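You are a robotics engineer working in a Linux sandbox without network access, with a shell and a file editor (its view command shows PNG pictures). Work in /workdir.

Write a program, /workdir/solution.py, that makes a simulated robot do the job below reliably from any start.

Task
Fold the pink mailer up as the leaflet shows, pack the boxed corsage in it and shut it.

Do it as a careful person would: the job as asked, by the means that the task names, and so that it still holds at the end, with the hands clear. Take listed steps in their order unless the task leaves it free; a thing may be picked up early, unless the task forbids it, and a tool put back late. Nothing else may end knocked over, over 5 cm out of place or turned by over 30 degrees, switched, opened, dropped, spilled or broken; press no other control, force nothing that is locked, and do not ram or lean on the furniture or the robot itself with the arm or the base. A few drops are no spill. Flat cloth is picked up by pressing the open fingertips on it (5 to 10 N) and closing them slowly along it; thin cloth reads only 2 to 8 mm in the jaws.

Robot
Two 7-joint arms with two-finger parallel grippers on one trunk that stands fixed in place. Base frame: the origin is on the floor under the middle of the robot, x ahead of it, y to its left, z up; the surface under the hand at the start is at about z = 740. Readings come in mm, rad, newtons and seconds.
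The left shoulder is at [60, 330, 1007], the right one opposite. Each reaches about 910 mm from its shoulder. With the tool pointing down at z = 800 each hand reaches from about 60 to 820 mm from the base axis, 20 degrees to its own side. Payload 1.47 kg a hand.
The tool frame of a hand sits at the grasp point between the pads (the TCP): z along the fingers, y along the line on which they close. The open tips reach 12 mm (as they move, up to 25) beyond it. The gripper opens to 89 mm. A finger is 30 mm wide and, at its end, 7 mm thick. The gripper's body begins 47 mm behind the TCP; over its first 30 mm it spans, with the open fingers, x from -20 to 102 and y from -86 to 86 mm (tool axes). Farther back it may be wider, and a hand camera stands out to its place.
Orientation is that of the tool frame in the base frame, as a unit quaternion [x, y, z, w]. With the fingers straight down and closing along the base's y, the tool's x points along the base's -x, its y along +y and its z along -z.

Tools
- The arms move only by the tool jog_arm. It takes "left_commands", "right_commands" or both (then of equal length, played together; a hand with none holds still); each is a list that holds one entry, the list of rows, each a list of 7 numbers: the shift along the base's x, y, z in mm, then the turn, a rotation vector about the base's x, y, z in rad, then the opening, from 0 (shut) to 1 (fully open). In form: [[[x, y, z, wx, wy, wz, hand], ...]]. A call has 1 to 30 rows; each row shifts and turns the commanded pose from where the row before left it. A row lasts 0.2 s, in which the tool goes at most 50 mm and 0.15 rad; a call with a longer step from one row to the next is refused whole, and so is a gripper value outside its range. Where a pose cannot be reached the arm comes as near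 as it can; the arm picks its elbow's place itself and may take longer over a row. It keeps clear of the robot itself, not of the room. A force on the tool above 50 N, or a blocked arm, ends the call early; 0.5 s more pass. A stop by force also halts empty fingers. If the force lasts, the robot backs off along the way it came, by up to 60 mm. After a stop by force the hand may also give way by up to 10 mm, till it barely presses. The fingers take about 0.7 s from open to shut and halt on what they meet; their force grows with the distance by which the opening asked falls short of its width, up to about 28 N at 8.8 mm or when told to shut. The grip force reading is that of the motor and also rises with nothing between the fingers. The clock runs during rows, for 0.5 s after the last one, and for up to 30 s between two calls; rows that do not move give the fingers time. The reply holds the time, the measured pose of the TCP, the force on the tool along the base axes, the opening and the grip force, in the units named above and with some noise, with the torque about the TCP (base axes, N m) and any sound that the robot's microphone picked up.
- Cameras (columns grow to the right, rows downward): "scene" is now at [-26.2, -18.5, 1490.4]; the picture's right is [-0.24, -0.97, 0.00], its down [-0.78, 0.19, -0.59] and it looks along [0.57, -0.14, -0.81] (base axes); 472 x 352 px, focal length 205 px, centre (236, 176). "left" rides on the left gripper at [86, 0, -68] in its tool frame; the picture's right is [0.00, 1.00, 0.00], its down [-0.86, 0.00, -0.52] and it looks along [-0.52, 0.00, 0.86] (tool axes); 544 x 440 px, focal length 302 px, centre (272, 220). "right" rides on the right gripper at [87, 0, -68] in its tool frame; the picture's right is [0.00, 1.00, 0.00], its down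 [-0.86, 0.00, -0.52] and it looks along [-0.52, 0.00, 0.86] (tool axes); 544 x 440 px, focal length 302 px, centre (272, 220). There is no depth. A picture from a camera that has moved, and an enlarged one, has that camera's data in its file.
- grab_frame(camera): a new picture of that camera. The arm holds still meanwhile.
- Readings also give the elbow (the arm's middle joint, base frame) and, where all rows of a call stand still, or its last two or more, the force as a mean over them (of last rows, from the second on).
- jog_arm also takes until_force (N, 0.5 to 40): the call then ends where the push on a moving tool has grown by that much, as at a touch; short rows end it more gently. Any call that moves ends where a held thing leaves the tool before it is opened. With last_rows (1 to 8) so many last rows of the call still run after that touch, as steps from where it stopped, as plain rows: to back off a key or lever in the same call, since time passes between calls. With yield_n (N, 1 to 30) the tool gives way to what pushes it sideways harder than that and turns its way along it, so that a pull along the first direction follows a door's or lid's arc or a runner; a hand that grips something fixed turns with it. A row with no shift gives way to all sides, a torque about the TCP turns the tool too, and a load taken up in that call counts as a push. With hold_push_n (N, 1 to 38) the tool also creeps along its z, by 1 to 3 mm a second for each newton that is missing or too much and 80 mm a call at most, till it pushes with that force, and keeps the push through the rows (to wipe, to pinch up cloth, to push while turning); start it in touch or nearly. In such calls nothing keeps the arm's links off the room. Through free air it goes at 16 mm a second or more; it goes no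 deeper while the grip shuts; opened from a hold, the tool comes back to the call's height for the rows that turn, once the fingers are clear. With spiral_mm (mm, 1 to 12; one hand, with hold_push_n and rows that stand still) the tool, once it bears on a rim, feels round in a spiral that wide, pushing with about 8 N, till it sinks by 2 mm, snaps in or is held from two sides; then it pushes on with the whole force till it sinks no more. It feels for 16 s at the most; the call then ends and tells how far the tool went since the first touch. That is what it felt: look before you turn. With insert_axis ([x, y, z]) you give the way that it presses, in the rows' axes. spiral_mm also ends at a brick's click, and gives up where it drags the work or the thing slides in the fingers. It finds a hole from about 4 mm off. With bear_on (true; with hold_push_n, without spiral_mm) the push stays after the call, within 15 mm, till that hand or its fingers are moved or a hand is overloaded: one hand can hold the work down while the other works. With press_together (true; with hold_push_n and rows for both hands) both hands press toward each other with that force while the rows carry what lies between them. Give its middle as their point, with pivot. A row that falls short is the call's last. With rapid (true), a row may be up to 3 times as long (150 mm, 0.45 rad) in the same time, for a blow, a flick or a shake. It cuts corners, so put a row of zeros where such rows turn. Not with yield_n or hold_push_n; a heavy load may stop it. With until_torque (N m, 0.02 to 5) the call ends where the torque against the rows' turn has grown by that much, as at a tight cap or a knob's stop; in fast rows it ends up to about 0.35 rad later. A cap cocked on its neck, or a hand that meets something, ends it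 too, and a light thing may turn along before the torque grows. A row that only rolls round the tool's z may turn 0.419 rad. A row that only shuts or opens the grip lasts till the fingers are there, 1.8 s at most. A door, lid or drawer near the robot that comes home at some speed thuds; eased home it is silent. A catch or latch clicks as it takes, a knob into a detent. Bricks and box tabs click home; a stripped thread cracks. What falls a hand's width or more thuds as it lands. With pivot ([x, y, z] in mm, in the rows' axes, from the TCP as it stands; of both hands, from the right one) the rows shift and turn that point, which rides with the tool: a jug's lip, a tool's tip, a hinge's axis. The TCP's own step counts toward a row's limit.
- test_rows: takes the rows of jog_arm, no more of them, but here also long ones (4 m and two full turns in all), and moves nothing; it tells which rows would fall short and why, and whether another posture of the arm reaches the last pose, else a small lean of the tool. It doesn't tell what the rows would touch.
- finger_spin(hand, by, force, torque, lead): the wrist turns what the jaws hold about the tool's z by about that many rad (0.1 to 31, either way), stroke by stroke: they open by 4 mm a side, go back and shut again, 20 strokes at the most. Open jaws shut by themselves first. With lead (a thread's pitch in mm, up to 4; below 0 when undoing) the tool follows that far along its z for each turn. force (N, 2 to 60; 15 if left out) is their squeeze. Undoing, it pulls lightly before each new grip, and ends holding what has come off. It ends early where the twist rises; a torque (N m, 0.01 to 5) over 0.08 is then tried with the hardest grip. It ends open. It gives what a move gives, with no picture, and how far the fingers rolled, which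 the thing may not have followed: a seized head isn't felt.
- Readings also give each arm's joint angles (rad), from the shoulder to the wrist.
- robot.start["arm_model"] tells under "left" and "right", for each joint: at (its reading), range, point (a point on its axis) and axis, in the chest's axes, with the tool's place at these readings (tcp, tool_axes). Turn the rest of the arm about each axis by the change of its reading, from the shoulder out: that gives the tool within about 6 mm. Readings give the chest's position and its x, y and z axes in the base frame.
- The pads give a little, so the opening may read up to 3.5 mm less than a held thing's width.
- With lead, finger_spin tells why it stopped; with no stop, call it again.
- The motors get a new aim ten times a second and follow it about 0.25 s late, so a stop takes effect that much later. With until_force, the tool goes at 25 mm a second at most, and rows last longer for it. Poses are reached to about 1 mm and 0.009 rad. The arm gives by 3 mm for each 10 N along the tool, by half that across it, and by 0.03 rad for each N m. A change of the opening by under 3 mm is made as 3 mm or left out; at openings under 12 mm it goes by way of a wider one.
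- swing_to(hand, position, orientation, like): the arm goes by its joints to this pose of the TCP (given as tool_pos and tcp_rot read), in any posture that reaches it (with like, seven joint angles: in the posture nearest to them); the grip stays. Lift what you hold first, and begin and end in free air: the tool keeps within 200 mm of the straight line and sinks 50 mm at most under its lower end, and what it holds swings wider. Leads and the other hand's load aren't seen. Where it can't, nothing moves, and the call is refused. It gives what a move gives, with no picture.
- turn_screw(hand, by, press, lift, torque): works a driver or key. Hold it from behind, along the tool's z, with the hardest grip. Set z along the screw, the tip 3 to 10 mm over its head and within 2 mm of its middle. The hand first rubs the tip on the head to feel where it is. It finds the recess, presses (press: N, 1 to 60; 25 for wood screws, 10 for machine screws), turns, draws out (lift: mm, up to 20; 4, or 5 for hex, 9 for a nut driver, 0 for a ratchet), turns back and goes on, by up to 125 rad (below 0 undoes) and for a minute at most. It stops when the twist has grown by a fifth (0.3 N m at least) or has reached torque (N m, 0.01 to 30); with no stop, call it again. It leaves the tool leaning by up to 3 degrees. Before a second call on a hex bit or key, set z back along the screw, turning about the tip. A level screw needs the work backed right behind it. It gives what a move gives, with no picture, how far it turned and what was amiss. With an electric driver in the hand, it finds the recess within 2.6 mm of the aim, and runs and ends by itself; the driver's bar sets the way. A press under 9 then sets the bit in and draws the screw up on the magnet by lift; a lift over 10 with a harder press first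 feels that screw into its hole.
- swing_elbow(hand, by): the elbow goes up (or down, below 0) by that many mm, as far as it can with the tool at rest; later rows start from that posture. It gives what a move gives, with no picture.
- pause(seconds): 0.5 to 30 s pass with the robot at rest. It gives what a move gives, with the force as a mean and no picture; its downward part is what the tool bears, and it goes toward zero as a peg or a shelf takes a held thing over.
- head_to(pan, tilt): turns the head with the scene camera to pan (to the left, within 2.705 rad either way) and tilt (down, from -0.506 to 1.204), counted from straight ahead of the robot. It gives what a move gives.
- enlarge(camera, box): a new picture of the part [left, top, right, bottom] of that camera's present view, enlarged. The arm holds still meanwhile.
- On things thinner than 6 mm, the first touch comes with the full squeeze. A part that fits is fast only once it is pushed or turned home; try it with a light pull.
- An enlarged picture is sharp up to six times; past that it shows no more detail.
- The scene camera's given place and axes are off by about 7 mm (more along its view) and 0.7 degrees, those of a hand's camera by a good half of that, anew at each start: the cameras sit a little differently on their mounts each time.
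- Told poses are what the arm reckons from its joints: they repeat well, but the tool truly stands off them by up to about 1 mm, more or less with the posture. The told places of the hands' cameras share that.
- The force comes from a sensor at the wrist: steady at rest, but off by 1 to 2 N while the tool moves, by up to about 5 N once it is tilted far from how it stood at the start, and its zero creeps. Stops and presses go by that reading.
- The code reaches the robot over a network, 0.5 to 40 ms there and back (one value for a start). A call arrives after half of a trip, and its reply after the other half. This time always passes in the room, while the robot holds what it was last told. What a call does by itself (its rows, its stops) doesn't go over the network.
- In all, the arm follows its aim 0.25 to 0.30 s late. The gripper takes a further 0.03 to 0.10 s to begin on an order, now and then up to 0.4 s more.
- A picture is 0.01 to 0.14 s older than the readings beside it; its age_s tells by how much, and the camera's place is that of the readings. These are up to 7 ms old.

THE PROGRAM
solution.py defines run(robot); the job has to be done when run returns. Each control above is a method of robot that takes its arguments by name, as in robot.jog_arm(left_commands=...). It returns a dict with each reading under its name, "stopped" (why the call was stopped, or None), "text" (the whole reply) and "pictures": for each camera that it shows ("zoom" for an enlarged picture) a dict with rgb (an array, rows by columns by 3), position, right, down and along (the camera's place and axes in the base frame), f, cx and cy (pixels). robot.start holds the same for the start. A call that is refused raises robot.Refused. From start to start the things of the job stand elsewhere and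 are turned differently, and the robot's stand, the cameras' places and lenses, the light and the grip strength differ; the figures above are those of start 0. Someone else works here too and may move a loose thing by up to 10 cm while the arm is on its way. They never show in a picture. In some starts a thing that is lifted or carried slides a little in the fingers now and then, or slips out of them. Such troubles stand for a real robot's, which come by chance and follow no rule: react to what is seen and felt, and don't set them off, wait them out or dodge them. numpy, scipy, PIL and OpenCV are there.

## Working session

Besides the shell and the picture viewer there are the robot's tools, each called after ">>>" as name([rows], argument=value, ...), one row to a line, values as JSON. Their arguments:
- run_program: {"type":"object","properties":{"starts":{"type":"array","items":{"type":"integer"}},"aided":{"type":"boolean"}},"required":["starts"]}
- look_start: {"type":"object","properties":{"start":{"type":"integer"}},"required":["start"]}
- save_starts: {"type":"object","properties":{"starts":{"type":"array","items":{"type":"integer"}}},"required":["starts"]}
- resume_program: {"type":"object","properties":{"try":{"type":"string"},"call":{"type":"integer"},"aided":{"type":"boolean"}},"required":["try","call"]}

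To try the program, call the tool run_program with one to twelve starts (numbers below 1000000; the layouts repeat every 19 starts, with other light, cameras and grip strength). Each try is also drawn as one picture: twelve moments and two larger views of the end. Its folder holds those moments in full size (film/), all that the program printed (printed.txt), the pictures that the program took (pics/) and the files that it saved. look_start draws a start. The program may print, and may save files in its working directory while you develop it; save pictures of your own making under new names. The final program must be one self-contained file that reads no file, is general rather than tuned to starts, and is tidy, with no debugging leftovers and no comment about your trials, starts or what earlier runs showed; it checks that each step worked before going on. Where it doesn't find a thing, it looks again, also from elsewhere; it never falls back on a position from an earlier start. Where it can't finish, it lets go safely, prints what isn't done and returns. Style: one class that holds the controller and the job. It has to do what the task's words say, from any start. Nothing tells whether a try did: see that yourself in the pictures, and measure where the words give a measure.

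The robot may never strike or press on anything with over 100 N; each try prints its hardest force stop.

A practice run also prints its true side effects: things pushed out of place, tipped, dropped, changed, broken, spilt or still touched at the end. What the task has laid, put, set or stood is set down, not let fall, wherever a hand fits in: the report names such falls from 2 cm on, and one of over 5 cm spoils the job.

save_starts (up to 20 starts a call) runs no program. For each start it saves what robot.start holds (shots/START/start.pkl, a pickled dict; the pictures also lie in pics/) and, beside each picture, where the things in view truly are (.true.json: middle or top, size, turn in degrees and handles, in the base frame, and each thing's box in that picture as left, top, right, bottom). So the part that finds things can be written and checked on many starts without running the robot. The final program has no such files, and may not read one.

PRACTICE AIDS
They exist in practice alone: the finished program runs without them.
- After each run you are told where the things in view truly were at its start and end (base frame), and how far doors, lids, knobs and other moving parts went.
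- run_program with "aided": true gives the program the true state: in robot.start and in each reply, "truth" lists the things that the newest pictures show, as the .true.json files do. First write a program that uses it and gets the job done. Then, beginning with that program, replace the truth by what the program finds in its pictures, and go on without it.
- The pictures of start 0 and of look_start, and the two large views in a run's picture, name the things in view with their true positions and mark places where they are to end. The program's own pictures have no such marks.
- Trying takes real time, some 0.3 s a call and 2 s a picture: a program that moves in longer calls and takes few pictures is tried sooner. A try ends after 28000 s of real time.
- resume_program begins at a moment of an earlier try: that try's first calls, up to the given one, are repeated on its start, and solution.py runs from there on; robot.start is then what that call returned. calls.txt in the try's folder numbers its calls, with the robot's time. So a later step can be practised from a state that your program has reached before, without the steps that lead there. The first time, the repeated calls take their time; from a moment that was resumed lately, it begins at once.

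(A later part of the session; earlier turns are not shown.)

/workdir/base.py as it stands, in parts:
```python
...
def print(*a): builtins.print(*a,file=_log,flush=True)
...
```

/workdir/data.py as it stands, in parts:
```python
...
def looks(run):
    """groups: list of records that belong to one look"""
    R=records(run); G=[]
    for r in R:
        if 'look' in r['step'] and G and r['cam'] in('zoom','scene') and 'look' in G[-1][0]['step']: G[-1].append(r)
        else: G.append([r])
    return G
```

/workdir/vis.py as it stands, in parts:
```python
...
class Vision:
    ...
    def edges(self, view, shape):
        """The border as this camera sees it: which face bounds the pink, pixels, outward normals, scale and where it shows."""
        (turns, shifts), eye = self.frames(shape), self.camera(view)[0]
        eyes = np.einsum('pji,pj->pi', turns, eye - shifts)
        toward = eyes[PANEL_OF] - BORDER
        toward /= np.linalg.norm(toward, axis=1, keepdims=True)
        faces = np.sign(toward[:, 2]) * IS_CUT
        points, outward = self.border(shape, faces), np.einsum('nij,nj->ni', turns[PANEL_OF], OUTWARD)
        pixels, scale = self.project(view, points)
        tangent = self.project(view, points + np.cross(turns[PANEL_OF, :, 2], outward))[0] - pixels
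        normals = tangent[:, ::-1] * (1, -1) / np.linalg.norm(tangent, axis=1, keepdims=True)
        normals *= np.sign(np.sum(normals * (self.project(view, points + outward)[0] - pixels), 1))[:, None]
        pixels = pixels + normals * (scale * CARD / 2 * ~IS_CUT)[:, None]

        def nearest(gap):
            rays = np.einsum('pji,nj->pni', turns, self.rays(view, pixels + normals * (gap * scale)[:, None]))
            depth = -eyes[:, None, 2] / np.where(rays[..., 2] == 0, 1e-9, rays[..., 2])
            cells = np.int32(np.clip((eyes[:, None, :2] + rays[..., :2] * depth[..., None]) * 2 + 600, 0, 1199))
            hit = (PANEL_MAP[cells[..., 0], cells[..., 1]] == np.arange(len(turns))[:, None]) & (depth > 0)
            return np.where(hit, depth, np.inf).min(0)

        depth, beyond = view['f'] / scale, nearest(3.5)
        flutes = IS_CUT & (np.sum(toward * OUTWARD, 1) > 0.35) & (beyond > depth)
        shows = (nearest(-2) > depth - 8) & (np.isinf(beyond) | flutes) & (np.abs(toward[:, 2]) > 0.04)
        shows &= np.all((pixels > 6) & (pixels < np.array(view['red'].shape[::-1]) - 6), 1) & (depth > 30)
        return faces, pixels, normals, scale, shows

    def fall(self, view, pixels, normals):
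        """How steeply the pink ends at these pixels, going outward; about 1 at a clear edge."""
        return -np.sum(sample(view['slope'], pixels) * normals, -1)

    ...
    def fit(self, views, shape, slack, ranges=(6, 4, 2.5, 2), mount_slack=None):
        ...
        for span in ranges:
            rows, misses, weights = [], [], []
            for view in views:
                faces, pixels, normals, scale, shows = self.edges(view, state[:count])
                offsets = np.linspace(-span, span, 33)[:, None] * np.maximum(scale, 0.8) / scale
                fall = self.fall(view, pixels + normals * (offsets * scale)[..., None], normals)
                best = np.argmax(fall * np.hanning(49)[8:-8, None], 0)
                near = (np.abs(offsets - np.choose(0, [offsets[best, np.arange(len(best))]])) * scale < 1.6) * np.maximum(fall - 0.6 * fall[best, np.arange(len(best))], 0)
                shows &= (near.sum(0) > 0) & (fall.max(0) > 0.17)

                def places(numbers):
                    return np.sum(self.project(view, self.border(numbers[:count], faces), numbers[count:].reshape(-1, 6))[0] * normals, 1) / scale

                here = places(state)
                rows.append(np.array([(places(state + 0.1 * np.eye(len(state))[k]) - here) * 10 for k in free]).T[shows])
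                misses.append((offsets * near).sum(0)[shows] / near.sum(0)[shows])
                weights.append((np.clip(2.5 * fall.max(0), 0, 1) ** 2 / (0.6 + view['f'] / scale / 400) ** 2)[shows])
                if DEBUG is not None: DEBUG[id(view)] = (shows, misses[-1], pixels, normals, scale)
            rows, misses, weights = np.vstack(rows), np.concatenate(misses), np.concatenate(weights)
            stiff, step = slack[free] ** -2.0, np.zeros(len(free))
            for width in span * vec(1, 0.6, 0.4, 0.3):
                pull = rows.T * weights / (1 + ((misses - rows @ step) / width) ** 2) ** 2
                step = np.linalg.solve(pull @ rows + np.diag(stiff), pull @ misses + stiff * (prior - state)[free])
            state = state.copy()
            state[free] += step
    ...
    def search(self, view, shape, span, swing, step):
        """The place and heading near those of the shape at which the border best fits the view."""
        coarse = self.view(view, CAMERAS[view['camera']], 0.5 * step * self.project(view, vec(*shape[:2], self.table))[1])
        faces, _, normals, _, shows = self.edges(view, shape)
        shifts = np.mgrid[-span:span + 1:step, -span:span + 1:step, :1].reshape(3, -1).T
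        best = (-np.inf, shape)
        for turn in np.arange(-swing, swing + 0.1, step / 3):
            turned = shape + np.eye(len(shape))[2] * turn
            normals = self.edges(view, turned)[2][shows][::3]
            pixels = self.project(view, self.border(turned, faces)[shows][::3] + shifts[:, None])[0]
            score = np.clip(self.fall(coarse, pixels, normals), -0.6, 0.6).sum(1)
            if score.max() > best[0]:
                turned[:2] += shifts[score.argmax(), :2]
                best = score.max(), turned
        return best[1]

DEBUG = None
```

```bash
cd /workdir && cat dev.py t5.py mk2.sh data.py v1.py v3.py; ls runs | tail -20
```

```text
import builtins, json, time, traceback
np.set_printoptions(precision=1, suppress=True, linewidth=200)
_log = open('log.txt', 'w')
def log(*a): builtins.print(*a, file=_log, flush=True)

MODEL = {'left': {'at': [0.60214, -0.52936, -0.29199, 2.2403, -0.14818, 1.41249, -2.77246], 'range': [[-3.05433, 3.05433], [-2.02458, 2.05949], [-3.05433, 3.05433], [-0.05236, 3.15905], [-3.05433, 3.05433], [-1.65806, 3.10669], [-3.05433, 3.05433]], 'point': [[60.0, 330.0, 0.0], [60.0, 330.0, 0.0], [-61.9, 413.8, 252.9], [-17.6, 401.7, 278.3], [312.9, 285.1, 300.4], [312.9, 285.1, 300.4], [383.9, 257.5, 203.5]], 'axis': [[0.0, 0.0, -1.0], [0.5665, 0.8241, 0.0], [0.4161, -0.286, -0.8632], [0.3377, 0.93, -0.1454], [-0.9203, 0.3586, 0.1565], [0.3632, 0.9317, 0.0005], [-0.0013, 0.0, 1.0]], 'slides': [False, False, False, False, False, False, False], 'tcp': [384.1, 257.5, 53.7], 'tool_axes': [[-1.0, 0.0025, -0.0013], [0.0025, 1.0, 0.0], [0.0013, 0.0, -1.0]]}, 'right': {'at': [0.74037, -0.13317, -0.23021, 2.01568, -0.03229, 1.25507, -2.61887], 'range': [[-3.05433, 3.05433], [-2.02458, 2.05949], [-3.05433, 3.05433], [-0.05236, 3.15905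], [-3.05433, 3.05433], [-1.65806, 3.10669], [-3.05433, 3.05433]], 'point': [[60.0, -330.0, 0.0], [60.0, -330.0, 0.0], [31.3, -356.3, 290.4], [76.7, -330.9, 297.2], [381.0, -158.7, 264.7], [381.0, -158.7, 264.7], [447.0, -120.8, 167.8]], 'axis': [[0.0, 0.0, 1.0], [-0.6746, 0.7382, 0.0], [-0.0981, -0.0896, 0.9911], [-0.4899, 0.8713, 0.0303], [0.8241, 0.4741, -0.3098], [-0.4988, 0.8667, -0.0003], [0.0008, 0.0001, -1.0]], 'slides': [False, False, False, False, False, False, False], 'tcp': [447.1, -120.8, 18.0], 'tool_axes': [[-1.0, 0.0006, -0.0008], [0.0006, 1.0, 0.0001], [0.0008, 0.0001, -1.0]]}}
class Dev(MailerJob):
    def __init__(s, robot, n=0):
        s.n = n; s.truth = {}; s.fresh = set(); s.t0 = time.time()
        s.take(robot.start)
        robot.start.setdefault('arm_model', MODEL); robot.start.setdefault('chest position', [0, 0, 1007])
        MailerJob.__init__(s, robot)
        s.true_pose()
    def take(s, r):
        if r.get('truth'): s.fresh = set()
        for t in r.get('truth') or []: s.truth[t['name']] = t; s.fresh.add(t['name'])
    def call(s, tool, **kw):
        s.n += 1
        r = MailerJob.call(s, tool, **kw); s.take(r)
        if 'left_tool_pos' in r:
            with open('q.jsonl', 'a') as o: o.write(json.dumps({'n': s.n, 'tool': tool, 'kw': kw, **{k: r[k] for k in r if k.split('_')[0] in ('left', 'right', 'clock') and ' allow' not in k}}, default=lambda a: np.asarray(a).tolist()) + '\n')
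        if r.get('stopped') and 'as much as was asked' not in r['stopped']:
            log('STOP', s.n, r['stopped'][:120])
        return r
    def move(s, ways, **kw):
        st = MailerJob.move(s, ways, **kw)
        for h in ways:
            p, R = s.measured(h); e = p - ways[h][-1][0]; er = Rotation.from_matrix(R @ ways[h][-1][1].T).magnitude()
            if (np.linalg.norm(e) > 5 or er > 0.05) and not kw and not st:
                log('OFF', s.n, NAME[h], s.axes.T @ e, round(er, 3), s.force(h), s.reading['text'][:150] if np.linalg.norm(e) > 25 else '')
                if np.linalg.norm(e) > 25: s.arms(); raise Trouble('short')
            if h == RIGHT and s.reading['right_elbow'][1] < -335: log('ELBOW', s.n, s.reading['right_elbow'])
        return st
    def true_fit(s):
        M = {'pink mailer': ('centre', (0, 0)), 'pink mailer front wall': ('pivot', (-56.5, 0)), 'pink mailer back wall': ('pivot', (56.5, 0)),
             'pink mailer left outer wall': ('pivot', (0, 93.2)), 'pink mailer right outer wall': ('pivot', (0, -93.2))}
        P = [(q, s.truth[n][k][:2]) for n, (k, q) in M.items() if n in s.fresh]
        if len(P) < 3: return None
        a, b = np.array([p[0] for p in P], float), np.array([p[1] for p in P], float)
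        H = (a - a.mean(0)).T @ (b - b.mean(0)); ang = np.degrees(np.arctan2(H[0, 1] - H[1, 0], H[0, 0] + H[1, 1]))
        R = rot('z', ang); return vec(*(b.mean(0) - R[:2, :2] @ a.mean(0)), 740), ang
    def true_pose(s):
        f = s.true_fit()
        if f: s.origin, s.axes = f[0], rot('z', f[1])
        s.fold.update({n[12:]: t['now'] for n, t in s.truth.items() if 'now' in t})
    def angles(s):
        return {(''.join(w[0] for w in n.split()[2:]) if n != 'pink mailer lid' else 'lid'): round(t['now']) for n, t in s.truth.items() if 'now' in t and n in s.fresh}
    def note(s, tag, *hs):
        f = s.true_fit(); m = s.truth.get('pink mailer', {})
        box = f"d{s.local(f[0])[:2]} {f[1] - np.degrees(np.arctan2(s.axes[1, 0], s.axes[0, 0])):.1f}" if f else '?'
        if m.get('tilt'): box += f" TILT{m['tilt']}"
        log(f"[{s.n} {s.reading['clock']:.0f}s] {tag}", *[f"{NAME[h][0]}{s.tip(h)} F{s.force(h)} w{s.reading[NAME[h] + '_opening']:.0f}" for h in hs],
            ' '.join(f'{k}={v}' for k, v in sorted(s.angles().items()) if abs(v) > 1 and (abs(v - 90) > 1 or len(k) == 2 or k == 'lid')), '|', box, ' '.join(l for l in s.reading['text'].split('\n') if l.startswith('heard')))
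    def picture(s, cam):
        p = s.pic(cam); s.record(cam); return p
    def look(s, side, *hs):
        s.hs = hs; s.picture(NAME[side]); s.true_pose()
        s.zoom((30, 0, 50), 66); s.record('zoom'); s.true_pose(); s.hs = None
        s.picture('scene'); s.true_pose()
    def survey(s):
        s.call('head_to', pan=0.22, tilt=1.0); s.sc = s.picture('scene'); s.true_pose()
        s.park(LEFT); s.park(RIGHT); s.picture('scene'); s.zoom((70, 0, 0), 85); s.record('zoom')
        s.views(LEFT); s.views(RIGHT); s.zoom((70, 0, 0), 85); s.record('zoom'); s.true_pose()
        P = np.array([(456,-21),(421,32),(451,28),(344,89),(467,86),(426,211),(358,-1),(315,138),(320,156),(390,40),(292,52),(393,168),(428,40),(405,44),(440,-24),(362,100),(471,84),(473,172),(345,194)])
        return [322,228,265,228,272,222,215,178,185,215,190,222,280,220,332,222,272,290,178][np.argmin(np.linalg.norm(P - s.origin[:2], axis=1))]
    def find_corsage(s, side=None, held=False):
        s.picture(NAME[side] if side else 'scene'); c = s.truth['boxed corsage']; s.zoom(s.local(vec(*c['centre'])), 35); s.record('zoom'); c = s.truth['boxed corsage']
        return vec(*c['centre']) - (0, 0, 17), (c['yaw'] + 200) % 180 - 200
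    def record(s, cam):
        f = s.true_fit()
        with open('looks.jsonl', 'a') as o:
            o.write(json.dumps({'n': s.n, 'cam': cam, 'hs': getattr(s, 'hs', None), 'step': [f.name for f in traceback.extract_stack() if f.filename.endswith('solution.py')][3:-1], 'q': {NAME[h]: s.reading[NAME[h] + '_joint angles'] for h in NAME}, 'pose': f and [*f[0][:2], f[1]], 'angles': {n[12:]: t['now'] for n, t in s.truth.items() if 'now' in t and n in s.fresh},
                                'corsage': s.truth.get('boxed corsage') if 'boxed corsage' in s.fresh else None,
                                'hands': {NAME[h]: [s.reading[NAME[h] + k] for k in ('_tool_pos', '_tcp_rot', '_opening')] for h in NAME}}) + '\n')
    def need(s, key, lo, hi=200):
        a = s.angles().get(key)
        if a is not None and not lo <= a <= hi: raise Trouble(f'{key}={a}')
    def pic(s, c): return s.call('grab_frame', camera=c)['pictures'][c]
    def zoom(s, p=(0, 0, 30), half=55):
        if not hasattr(s, 'sc'): s.sc = s.robot.start['pictures']['scene'] if 'scene' in (s.robot.start.get('pictures') or {}) else s.pic('scene')
        c = s.sc; d = s.world(p) - c['position']; z = d @ c['along']; x = c['cx'] + c['f'] * (d @ c['right']) / z; y = c['cy'] + c['f'] * (d @ c['down']) / z
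        return s.call('enlarge', camera='scene', box=[int(x - half), int(y - half * .75), int(x + half), int(y + half * .75)])
    def arms(s):
        for h in NAME: log('   ', NAME[h], 'elbow', vec(*s.reading[NAME[h] + '_elbow']), 'q', np.degrees(s.reading[NAME[h] + '_joint angles']).round())

def run(robot):
    j = Dev(robot, START)
    try: main(j)
    except Trouble as e: log('TROUBLE', e); j.note('end', LEFT, RIGHT); j.zoom((0, 0, 50), 45); j.pic('left'); j.pic('right')
    log('real', round(time.time() - j.t0))
def camzoom(j, cam, p, half=60):
    c = j.pic(cam); d = j.world(p) - c['position']; z = d @ c['along']; x = c['cx'] + c['f'] * (d @ c['right']) / z; y = c['cy'] + c['f'] * (d @ c['down']) / z
    x = np.clip(x, half, 544 - half); y = np.clip(y, half * .8, 440 - half * .8)
    return j.call('enlarge', camera=cam, box=[int(x - half), int(y - half * .8), int(x + half), int(y + half * .8)])
def fine(j,tag,s=LEFT):
    n='pink mailer '+NAME[s]
    a={k[len(n):]:round(t['now'],1) for k,t in j.truth.items() if k.startswith(n) and 'now' in t and 'wall' in k}
    o,t,i=[a.get(k,0) for k in (' outer wall',' wall top',' inner wall')]
    log(f"[{j.n} {j.reading['clock']:.0f}] {tag}", j.tip(s), 'F',j.force(s),'T',np.round(j.reading[NAME[s]+'_wrist_torque'],2).tolist(),'w',j.reading[NAME[s]+'_opening'],'g',j.reading[NAME[s]+'_grip_force'],o,t,round(t+i,1),'other',j.force(-s), ' '.join(l for l in j.reading['text'].split('\n') if l.startswith('heard')))
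Dev.fine = fine
START=0
def main(j):
    j.do_job(); j.wait(10); j.look(RIGHT); j.note('10s')
#!/bin/bash
cat core.py dev.py "$@" > solution.py; python3 -m py_compile solution.py
import json, glob, numpy as np, cv2
from rect import load, proj
def records(run):
    R=[json.loads(l) for l in open(f'runs/{run}/looks.jsonl')]
    F=[f for f in sorted(glob.glob(f'runs/{run}/pics/*.png')) if '/000_' not in f]
    out=[]
    for r,f in zip(R,F):
        assert f.endswith(r['cam']+'.png'),(f,r['cam'])
        r['file']=f; out.append(r)
    return out
def looks(run):
    """groups: list of records that belong to one look"""
    R=records(run); G=[]
    for r in R:
        if 'look' in r['step'] and G and r['cam'] in('zoom','scene') and 'look' in G[-1][0]['step']: G[-1].append(r)
        else: G.append([r])
    return G
import sys, time, pickle
from data import *
from vis import *
import vis
np.set_printoptions(precision=1, suppress=True, linewidth=200)
def calibrate(run, dbg=False):
    R=records(run); V=Vision(); V.mounts=np.zeros((3,6))
    t=time.time()
    sv=[r for r in R if r['step'] and r['step'][0]=='survey'] if 'step' in R[0] else R[:10]
    views=[V.view(load(r['file']),'scene' if r['cam']=='zoom' else r['cam']) for r in sv]
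    truth=np.median([r['pose'] for r in sv if r['pose']],0)
    shape=np.zeros(19); shape[:2]=420,80
    shape=V.search(views[0],shape,300,60,15); c=shape[:3]-truth
    sl=np.zeros(19); sl[:3]=30,30,10
    shape=V.fit([views[2]],shape,sl,(15,10,6,3)); c2=shape[:3]-truth
    ms=np.array([[5,5,9,.7,.7,.7],[3,3,4,.4,.4,.4],[3,3,4,.4,.4,.4]])
    shape=V.fit(views[3:],shape,sl,(25,18,12,8,5,3,2,2),ms)
    print(run,'coarse',c,'zoom',c2,'fine',shape[:3]-truth,'supp',np.array([np.divide(*V.support([v],shape)) for v in views[3:]]).round(2).tolist(),f'{time.time()-t:.1f}s')
    if dbg: print(V.mounts.round(2))
    return V,shape,views,truth
if __name__=='__main__':
    for run in sys.argv[1:]: calibrate(run,len(sys.argv)<3)
from v1 import *
import io, contextlib
SH={n:(''.join(w[0] for w in n.split()) if n!='lid' else n) for n in HINGES}
def overlay(V,v,shape):
    im=cv2.resize(np.ascontiguousarray(v['rgb'][:,:,::-1]),None,fx=1.5,fy=1.5)
    _,px,n,sc,shows=V.edges(v,shape); f=V.fall(v,px,n)
    for p,s,x in zip(px,shows,f):
        if s: cv2.circle(im,tuple(np.int32(p*1.5)),1,(0,255,0) if x>.2 else (255,255,0),-1)
    return im
def replay(run,show=(),quiet=False):
    with contextlib.redirect_stdout(io.StringIO()): V,shape,views,truth=calibrate(run)
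    ims=[];E=[]
    for i,g in enumerate(looks(run)):
        if len(g)<2: continue
        pose=[r['pose'] for r in g if r['pose']]; A={}
        for r in g: A.update(r['angles'])
        if pose and np.linalg.norm(np.array(pose[-1][:2])-shape[:2])>14 or pose and abs(pose[-1][2]-shape[2])>5: shape[:3]=np.array(pose[-1])+(2,-2,.7)
        for s in NAME.values():
            if A.get(s+' wall top',0)>70:
                for p in ('outer wall','wall top','inner wall','front ear','back ear'): shape[3+HINGES.index(f'{s} {p}')]=90
                if abs(shape[3]-90)>6: shape[3:5]=90.5,88
        hs=g[0]['hs'] or []
        if 'shut' in g[0]['step'] and A.get('lid',0)>60:
            for p in ('lid','tuck flap','left lid wing','right lid wing'): shape[3+HINGES.index(p)]=90
        t=time.time()
        views=[V.view(load(r['file']),'scene' if r['cam']=='zoom' else r['cam']) for r in g[:2]]
        shape=V.follow(views,shape,hs)
        e=shape[:3]-pose[-1] if pose else np.zeros(3)
        err={SH[k]:(shape[3+HINGES.index(k)],a) for k,a in A.items()}
        sup=[V.support([v],shape) for v in views]
        lid=shape[4]+shape[5]-A.get('lid',np.nan)-A.get('back wall',np.nan)
        E.append([*e,lid])
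        bad=' '.join(f'{k}={x:.0f}({a:.0f})' for k,(x,a) in err.items() if abs(x-a)>(5 if k[1:] in('fe','be','lw','wt','iw') else 2.5) and a<80 or abs(x-a)>12)
        if not quiet or bad or np.abs(e[:2]).max()>2.5 or abs(e[2])>1 or abs(lid)>2: print(i,g[0]['step'][0],g[0]['cam'][0],','.join(SH[h] for h in hs),e,f'L{lid:.1f}',' '.join(f'{a:.0f}/{b}' for a,b in sup),bad, '' if quiet else f'{time.time()-t:.1f}s')
        if i in show: ims+=[cv2.resize(overlay(V,v,shape),(800,620)) for v in views]
    E=np.array(E); print(run,'mean',np.nanmean(E,0),'sd',np.nanstd(E,0))
    if ims: cv2.imwrite('pics/z.png',np.vstack([np.hstack(ims[k:k+2]) for k in range(0,len(ims),2)]))
if __name__=='__main__':
    if sys.argv[1]=='q':
        for r in sys.argv[2:]: replay(r,quiet=True)
    else: replay(sys.argv[1],[int(x) for x in sys.argv[2:]])
076_start7
076_start9
077_start0
077_start17
077_start18
077_start7
078_start0
078_start11
079_start0
079_start11
079_start17
079_start7
080_start0
080_start11
080_start17
080_start7
081_start10
081_start14
081_start24
081_start37
```

```bash
cd /workdir && cat rect.py | head -20; (time python3 v3.py q 081_start24 081_start10) 2>&1 | tail -50
```

```text
import json, cv2, numpy as np, pickle, sys
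def load(f):
    c=json.load(open(f[:-4]+'.json')); c={k:np.array(v) for k,v in c.items()}; c['rgb']=cv2.imread(f)[:,:,::-1]; return c
def proj(c,P):
    d=P-c['position']; z=d@c['along']
    return np.stack([c['cx']+c['f']*(d@c['right'])/z, c['cy']+c['f']*(d@c['down'])/z],-1)
if __name__=='__main__':
    x,y,a=pickle.load(open('poses.pkl','rb'))[7]
    S=3.2
    us=np.arange(290,-130,-1/S); vs=np.arange(230,-230,-1/S)
    V,U=np.meshgrid(vs,us)
    P=np.stack([x+U*np.cos(a)-V*np.sin(a),y+U*np.sin(a)+V*np.cos(a),0*U+743],-1)
    c=load('runs/003_start7/pics/008_zoom.png')
    m=proj(c,P).astype(np.float32)
    im=cv2.remap(np.ascontiguousarray(c['rgb'][:,:,::-1]),m[...,0]-.5,m[...,1]-.5,cv2.INTER_CUBIC)
    for u in range(-120,290,20):
        r=int((290-u)*S); cv2.line(im,(0,r),(im.shape[1],r),(255,255,0) if u%100==0 else (90,90,60),1); cv2.putText(im,str(u),(0,r),0,.45,(0,255,255))
    for v in range(-220,230,20):
        r=int((230-v)*S); cv2.line(im,(r,0),(r,im.shape[0]),(255,255,0) if v%100==0 else (90,90,60),1); cv2.putText(im,str(v),(r,12),0,.45,(0,255,255))
    cv2.imwrite('pics/z.png',im)
24 tow r fw [ 3.8  1.  -1.6] L0.8 126/156 130/401 lfe=-6(-1) 
25 tow r fw [ 4.2  0.2 -0.8] L0.6 145/202 121/404 fw=101(82) lfe=-6(-1) bw=80(76) lid=5(8) 
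26 hold r  [ 0.2 -0.9 -0.3] Lnan 79/89 279/403 lfe=-6(-1) 
27 ears l  [ 4.8 -0.6  0.9] Lnan 247/359 158/400 fw=100(82) rbe=4(-1) 
28 ears l lfe [-1.5 -0.6 -0.8] Lnan 256/355 228/389 fw=102(76) 
29 ears l lbe [-2.3 -0.4 -0.6] Lnan 282/383 200/399 fw=102(76) 
30 straddle l  [-6.6  1.6 -1.9] Lnan 156/216 165/404 fw=99(76) 
31 ears r  [ 0.2  0.4 -0. ] Lnan 127/193 252/402 fw=82(76) 
34 side_wall r riw [-0.   0.3 -0.1] L-0.8 97/146 276/437 rfe=-1(93) 
35 side_wall r riw [ 0.4 -0.  -0.1] Lnan 96/142 264/436 rfe=0(93) 
45 tuck r tf [-0.1 -0.1 -0.6] L7.4 29/50 247/331 lid=-18(-26) rlw=-6(1) tf=45(57) 
61 shut r lid [-0.  11.3 -0.2] L-0.8 56/73 128/290  
081_start24 mean [-0.1  0.  -0.3 -0. ] sd [1.6 1.9 0.4 1.5]
21 back_over r bw [ 1.7  0.2 -0. ] L-1.9 110/121 329/408 lid=4(7) 
42 tuck r lid,tf [ 0.6 -0.8 -0.1] L-0.5 57/91 274/331 tf=4(0) rlw=4(-1) lid=-13(-16) 
43 tuck r tf [ 1.7 -1.   0.2] L7.6 20/49 269/333 tf=48(58) lid=-16(-27) 
44 wing r lid [ 0.5  0.3 -0. ] L1.2 224/356 272/329 lid=-24(-27) 
45 wing r rlw [ 0.8  0.7 -0.1] L1.0 211/343 266/322 lid=-25(-28) 
46 take_wall r  [0.7 0.1 0.1] L0.8 77/169 259/321 lid=-25(-28) 
081_start10 mean [ 1.2 -0.2 -0.  -0. ] sd [0.5 0.6 0.2 1.6]

real	0m46.115s
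user	0m45.435s
sys	0m0.314s
```

```bash
cd /workdir && python3 - <<'E'
import re
s=open('vis.py').read()
s=s.replace("""        normals = tangent[:, ::-1] * (1, -1) / np.linalg.norm(tangent, axis=1, keepdims=True)
""","""        length = np.linalg.norm(tangent, axis=1)
        normals = tangent[:, ::-1] * (1, -1) / length[:, None]
""")
s=s.replace("""        shows = (nearest(-2) > depth - 8) & (np.isinf(beyond) | flutes) & (np.abs(toward[:, 2]) > 0.04)
""","""        shows = (nearest(-2) > depth - 8) & (np.isinf(beyond) | flutes)
""")
s=s.replace("""        return faces, pixels, normals, scale, shows
""","""        return faces, pixels, normals, scale, shows * np.minimum(length / scale, 1) * np.clip((np.abs(toward[:, 2]) - G0) / G1, 0, 1)
""")
s=s.replace("""                shows &= (near.sum(0) > 0) & (fall.max(0) > 0.17)
""","""                worth, shows = shows, (shows > 0) & (near.sum(0) > 0) & (fall.max(0) > 0.17)
""")
s=s.replace("weights.append((np.clip(2.5","weights.append((worth * np.clip(2.5")
s=s.replace("""        faces, _, normals, _, shows = self.edges(view, shape)
        shifts""","""        faces, _, normals, _, shows = self.edges(view, shape)
        shows = shows > 0.2
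        shifts""")
s=s.replace("DEBUG = None","DEBUG = None\nimport os\nG0=float(os.environ.get('G0',0.06));G1=float(os.environ.get('G1',0.15))")
open('vis.py','w').write(s)
s=open('v3.py').read()
s=s.replace("        hs=g[0]['hs'] or []\n","        hs=g[0]['hs'] or []\n        if 'tow' in g[0]['step']: hs=[]\n        if hs==['tuck flap']: hs=['lid','tuck flap']\n")
s=s.replace("f'{a:.0f}/{b}'","f'{a:.0f}/{b:.0f}'")
open('v3.py','w').write(s)
E
(python3 v3.py q 081_start24 081_start10 081_start14 081_start37 > o1.txt 2>&1 &  python3 v3.py q 080_start0 080_start7 080_start11 080_start17 > o2.txt 2>&1; wait); cat o1.txt o2.txt
```

```text
24 tow r  [ 4.   0.8 -1.7] L1.2 93/114 108/367  
25 tow r  [ 3.9  0.5 -1.5] L1.1 97/113 130/372  
44 tuck r lid,tf [ 0.4 -0.7 -0.3] L1.3 50/60 240/291 lid=-12(-16) 
47 wing r rlw [-0.3  0.  -0.7] L-0.4 106/210 240/310 rlw=104(85) 
48 take_wall r  [ 0.9  0.6 -0.2] Lnan 57/149 226/309 rlw=104(85) 
49 wing l lid [-0.  -2.4  0.2] L1.1 159/239 214/309 lid=-23(-27) rlw=102(85) 
50 wing l llw [-0.3 -2.8  0.2] L0.9 133/210 205/298 rlw=101(85) 
61 shut r lid [ 0.  11.3 -0.2] L-0.8 54/67 125/257  
081_start24 mean [ 0.1 -0.1 -0.3 -0.1] sd [0.9 1.9 0.3 0.7]
21 back_over r bw [ 1.7  0.  -0. ] L-1.3 82/83 309/370 lid=4(7) 
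22 tow r  [ 2.7  0.7 -0.6] L-0.3 88/113 198/362  
42 tuck r lid,tf [ 0.4 -1.  -0.1] L-0.5 44/51 242/291 tf=4(0) 
44 wing r lid [ 0.8  0.3 -0.1] L0.9 106/216 237/281 lid=-25(-27) 
45 wing r rlw [ 1.1  0.6 -0.4] L0.4 100/209 248/311 rlw=101(86) 
46 take_wall r  [0.7 0.2 0.1] L-0.1 66/151 243/311 rlw=101(86) 
47 wing l lid [ 1.2 -0.8  0.4] L0.6 154/234 228/303 rlw=99(86) 
081_start10 mean [ 1.3 -0.3 -0.  -0.3] sd [0.5 0.6 0.2 0.6]
15 front_wall r fw [ 0.9 -2.   0.2] L0.0 145/181 186/380 fw=99(82) 
16 back_wall r bw [ 2.2 -1.  -0.1] L-0.0 107/137 243/378 fw=97(82) rfe=-6(-1) 
17 back_wall r bw [ 1.9 -1.  -0.3] L-0.2 88/121 252/403 fw=97(82) 
21 back_over r bw [ 2.1 -1.  -0.2] L-1.1 92/94 281/377 lid=5(8) 
22 tow r  [ 6.2  0.3 -1.3] L0.7 88/115 151/374 bw=82(79) 
23 tow r  [ 6.   0.2 -1.2] L0.6 98/113 142/368 bw=79(76) 
24 hold r  [ 2.8 -0.5 -0.1] Lnan 84/86 280/376  
29 ears r  [ 2.6 -0.3 -0.3] Lnan 139/180 243/376  
36 lid_back l lid [ 2.6 -1.9 -0.5] L-0.7 112/165 185/302  
37 lid_back l lid [ 3.4 -2.6 -0.7] L1.0 121/191 183/319  
38 side_wall l liw [ 1.3 -1.  -0.6] L-1.6 126/171 219/320 liw=5(-0) 
42 tuck r lid,tf [ 2.3 -0.5  0.1] L0.4 42/50 226/293 lid=-13(-16) 
45 wing r rlw [ 1.5  1.  -0.5] L0.2 105/209 222/307 rlw=103(84) 
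46 take_wall r  [2.7 0.8 0. ] Lnan 66/152 219/310 rlw=103(84) 
47 wing l lid [ 1.5 -2.1  0.2] L1.0 151/235 186/308 lid=-23(-27) rlw=101(84) 
48 wing l llw [ 1.6 -2.3  0.3] L1.0 121/211 174/297 tf=54(57) rlw=100(84) 
58 shut r lid [ 2.7 -0.3 -0.2] L0.1 165/175 230/262  
081_start14 mean [ 2.1 -0.7 -0.2 -0.1] sd [1.  0.9 0.3 0.7]
22 back_over r bw [1.4 0.4 0.2] L-0.9 82/84 276/365 lid=5(8) 
23 tow r  [ 3.3  0.9 -0.4] L-0.2 83/115 134/343  
33 side_wall r riw [0.1 0.8 0.2] L-1.0 97/144 226/372 lid=4(6) 
43 tuck r lid,tf [ 0.2 -0.4  0.4] L0.7 46/55 225/290 lid=-11(-16) 
46 wing r rlw [1.4 1.9 0.2] L0.7 94/208 231/305 rlw=100(86) 
47 take_wall r  [1.2 0.8 0.4] Lnan 62/153 221/306 rlw=100(86) 
081_start37 mean [ 0.9  0.2  0.2 -0.2] sd [0.6 0.8 0.2 0.6]
16 front_wall r fw [-1.8  0.6  0.6] L0.0 146/180 220/379 fw=99(83) 
17 back_wall r bw [-0.7  1.5  0. ] L0.1 107/136 283/379 fw=97(83) 
18 back_wall r bw [-0.4  1.2 -0.2] L-0.2 89/115 293/396 fw=97(83) 
19 back_wall r bw [-0.9  1.  -0.1] L-1.6 113/117 338/394 bw=26(23) lid=8(12) 
23 back_over r bw [-0.5  0.5 -0. ] L-2.4 131/132 324/370 tf=11(2) 
24 tow r  [ 1.1  1.5 -0.5] L-1.6 73/115 273/367 tf=7(2) 
25 tow r  [ 1.6  1.9 -0.8] L-0.5 92/115 204/365 tf=7(2) 
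26 hold r  [-0.1  0.3  0.1] L-1.5 84/86 288/371 tf=5(2) 
30 straddle l  [-0.3 -2.7 -0.3] Lnan 120/146 236/375  
38 lid_back l lid [ 0.1 -3.8  0.1] L-1.6 130/169 181/298 tf=4(0) 
39 lid_back l lid [ 0.4 -2.2 -0. ] L1.6 139/192 184/316 lid=-13(-16) 
40 side_wall l liw [ 1.9 -2.8  0.6] L0.1 143/169 203/319  
41 side_wall l liw [-0.4 -2.5 -0.3] Lnan 83/115 196/317  
42 side_wall l low [ 0.9 -4.8  0.2] L0.5 110/157 173/313 liw=27(34) 
43 side_wall l  [ 0.3 -4.8  0.3] L0.0 142/180 156/312  
080_start0 mean [-0.3 -0.1 -0.  -0.6] sd [0.9 2.  0.3 0.9]
080_start7 mean [-0.2 -1.1  0.   0. ] sd [0.5 0.3 0.1 0. ]
15 front_wall r fw [-1.8 -0.4  0.3] L0.0 143/182 155/382 fw=100(82) 
16 back_wall r bw [-0.2  0.4 -0.1] L0.1 100/135 262/381 fw=99(82) 
17 back_wall r bw [-0.1  0.4  0.1] L0.1 85/116 270/405 fw=98(82) 
42 tuck r lid,tf [-1.  -0.8 -0.1] L0.6 50/55 230/282 lid=-12(-15) 
45 wing r rlw [-0.4  2.  -0.5] L-0.0 92/206 230/308 rlw=103(86) 
46 take_wall r  [0.4 1.3 0.3] Lnan 59/153 233/308 rlw=103(86) 
47 wing l lid [-1.2 -1.4  0.4] L0.6 135/231 213/307 rlw=100(86) 
48 wing l llw [-1.7 -2.1  0.4] L0.3 122/214 178/287 rlw=98(85) 
53 pack r  [ 0.1  0.9 -0. ] L-5.4 68/155 207/302 rlw=101(85) 
55 shut r lid [ 0.2 -0.1 -0.1] L0.8 136/174 194/238 tf=62(44) 
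080_start11 mean [-0.3  0.1  0.  -0.3] sd [0.5 0.9 0.2 1.1]
15 front_wall r fw [-1.9 -0.4  0.7] L0.0 136/180 155/380 fw=99(82) 
16 back_wall r bw [-0.8 -0.3  0.2] L0.1 103/135 241/379 fw=97(82) rfe=-6(-1) 
17 back_wall r bw [-0.8 -0.6  0.2] L0.1 91/128 240/380 fw=97(82) 
18 back_wall r bw [-0.4 -0.5  0.3] L-0.2 84/115 246/404 fw=97(82) 
22 back_over r bw [0.  0.  0.2] L-0.7 78/82 305/371 lid=5(8) 
24 tow r  [ 3.4  1.6 -0.8] L1.1 79/115 134/374 bw=79(77) 
31 ears r rfe [-0.6  1.1  0.4] Lnan 120/195 263/374 rfe=-1(93) 
32 ears r rbe [-0.4  1.2  0.4] Lnan 127/215 268/386 rfe=-2(93) 
33 side_wall r riw [-0.8  0.3  0.2] L-0.3 77/118 250/388 rfe=-1(93) 
34 side_wall r riw [-0.4  0.5  0.3] Lnan 66/114 231/386 rfe=-1(93) 
42 side_wall l  [-0.  -2.9  0.3] L0.2 150/182 204/312  
43 tuck r lid,tf [-1.7 -0.7 -0.1] L1.1 45/54 228/289 lid=-10(-15) 
46 wing r rlw [-0.8  1.5 -0.4] L1.0 82/212 227/308 rlw=104(86) 
47 take_wall r  [0.3 0.9 0.5] Lnan 50/153 227/308 rlw=104(86) 
48 wing l lid [-1.1 -0.9  0.5] L0.1 154/236 206/309 rlw=101(86) 
49 wing l llw [-1.  -0.6  0.5] L-0.4 139/216 197/292 rlw=99(86) 
54 pack r  [-0.2  1.1  0.1] L-3.6 60/150 199/300 rwt=90(79) rlw=100(86) 
55 steady l  [-0.3 -2.3 -0.1] L0.1 249/329 178/265 rwt=90(79) tf=54(57) 
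56 shut r lid [ 0.1 -0.1  0.2] L0.2 150/176 215/262 rwt=90(79) 
57 shut r lid [0.2 0.5 0.3] L-1.4 59/67 201/282 rwt=90(79) 
080_start17 mean [-0.4 -0.3  0.3 -0.1] sd [0.8 1.2 0.2 0.9]
```

```bash
cd /workdir && python3 - <<'E'
from data import *
G=looks('081_start24')
ims=[]
for i in (17,24,47):
    g=G[i]; print(i,g[0]['step'],g[0]['hs'],g[0]['file'])
    ims.append(np.hstack([cv2.resize(cv2.imread(r['file']),(800,620),interpolation=cv2.INTER_CUBIC) for r in g[:2]]))
cv2.imwrite('pics/z.png',np.vstack(ims))
E
```

```text
17 ['front_wall', 'fold_until', 'look', 'picture'] ['front wall'] runs/081_start24/pics/087_right.png
24 ['tow', 'look', 'picture'] ['front wall'] runs/081_start24/pics/140_right.png
47 ['wing', 'fold_until', 'look', 'picture'] ['right lid wing'] runs/081_start24/pics/322_right.png
```

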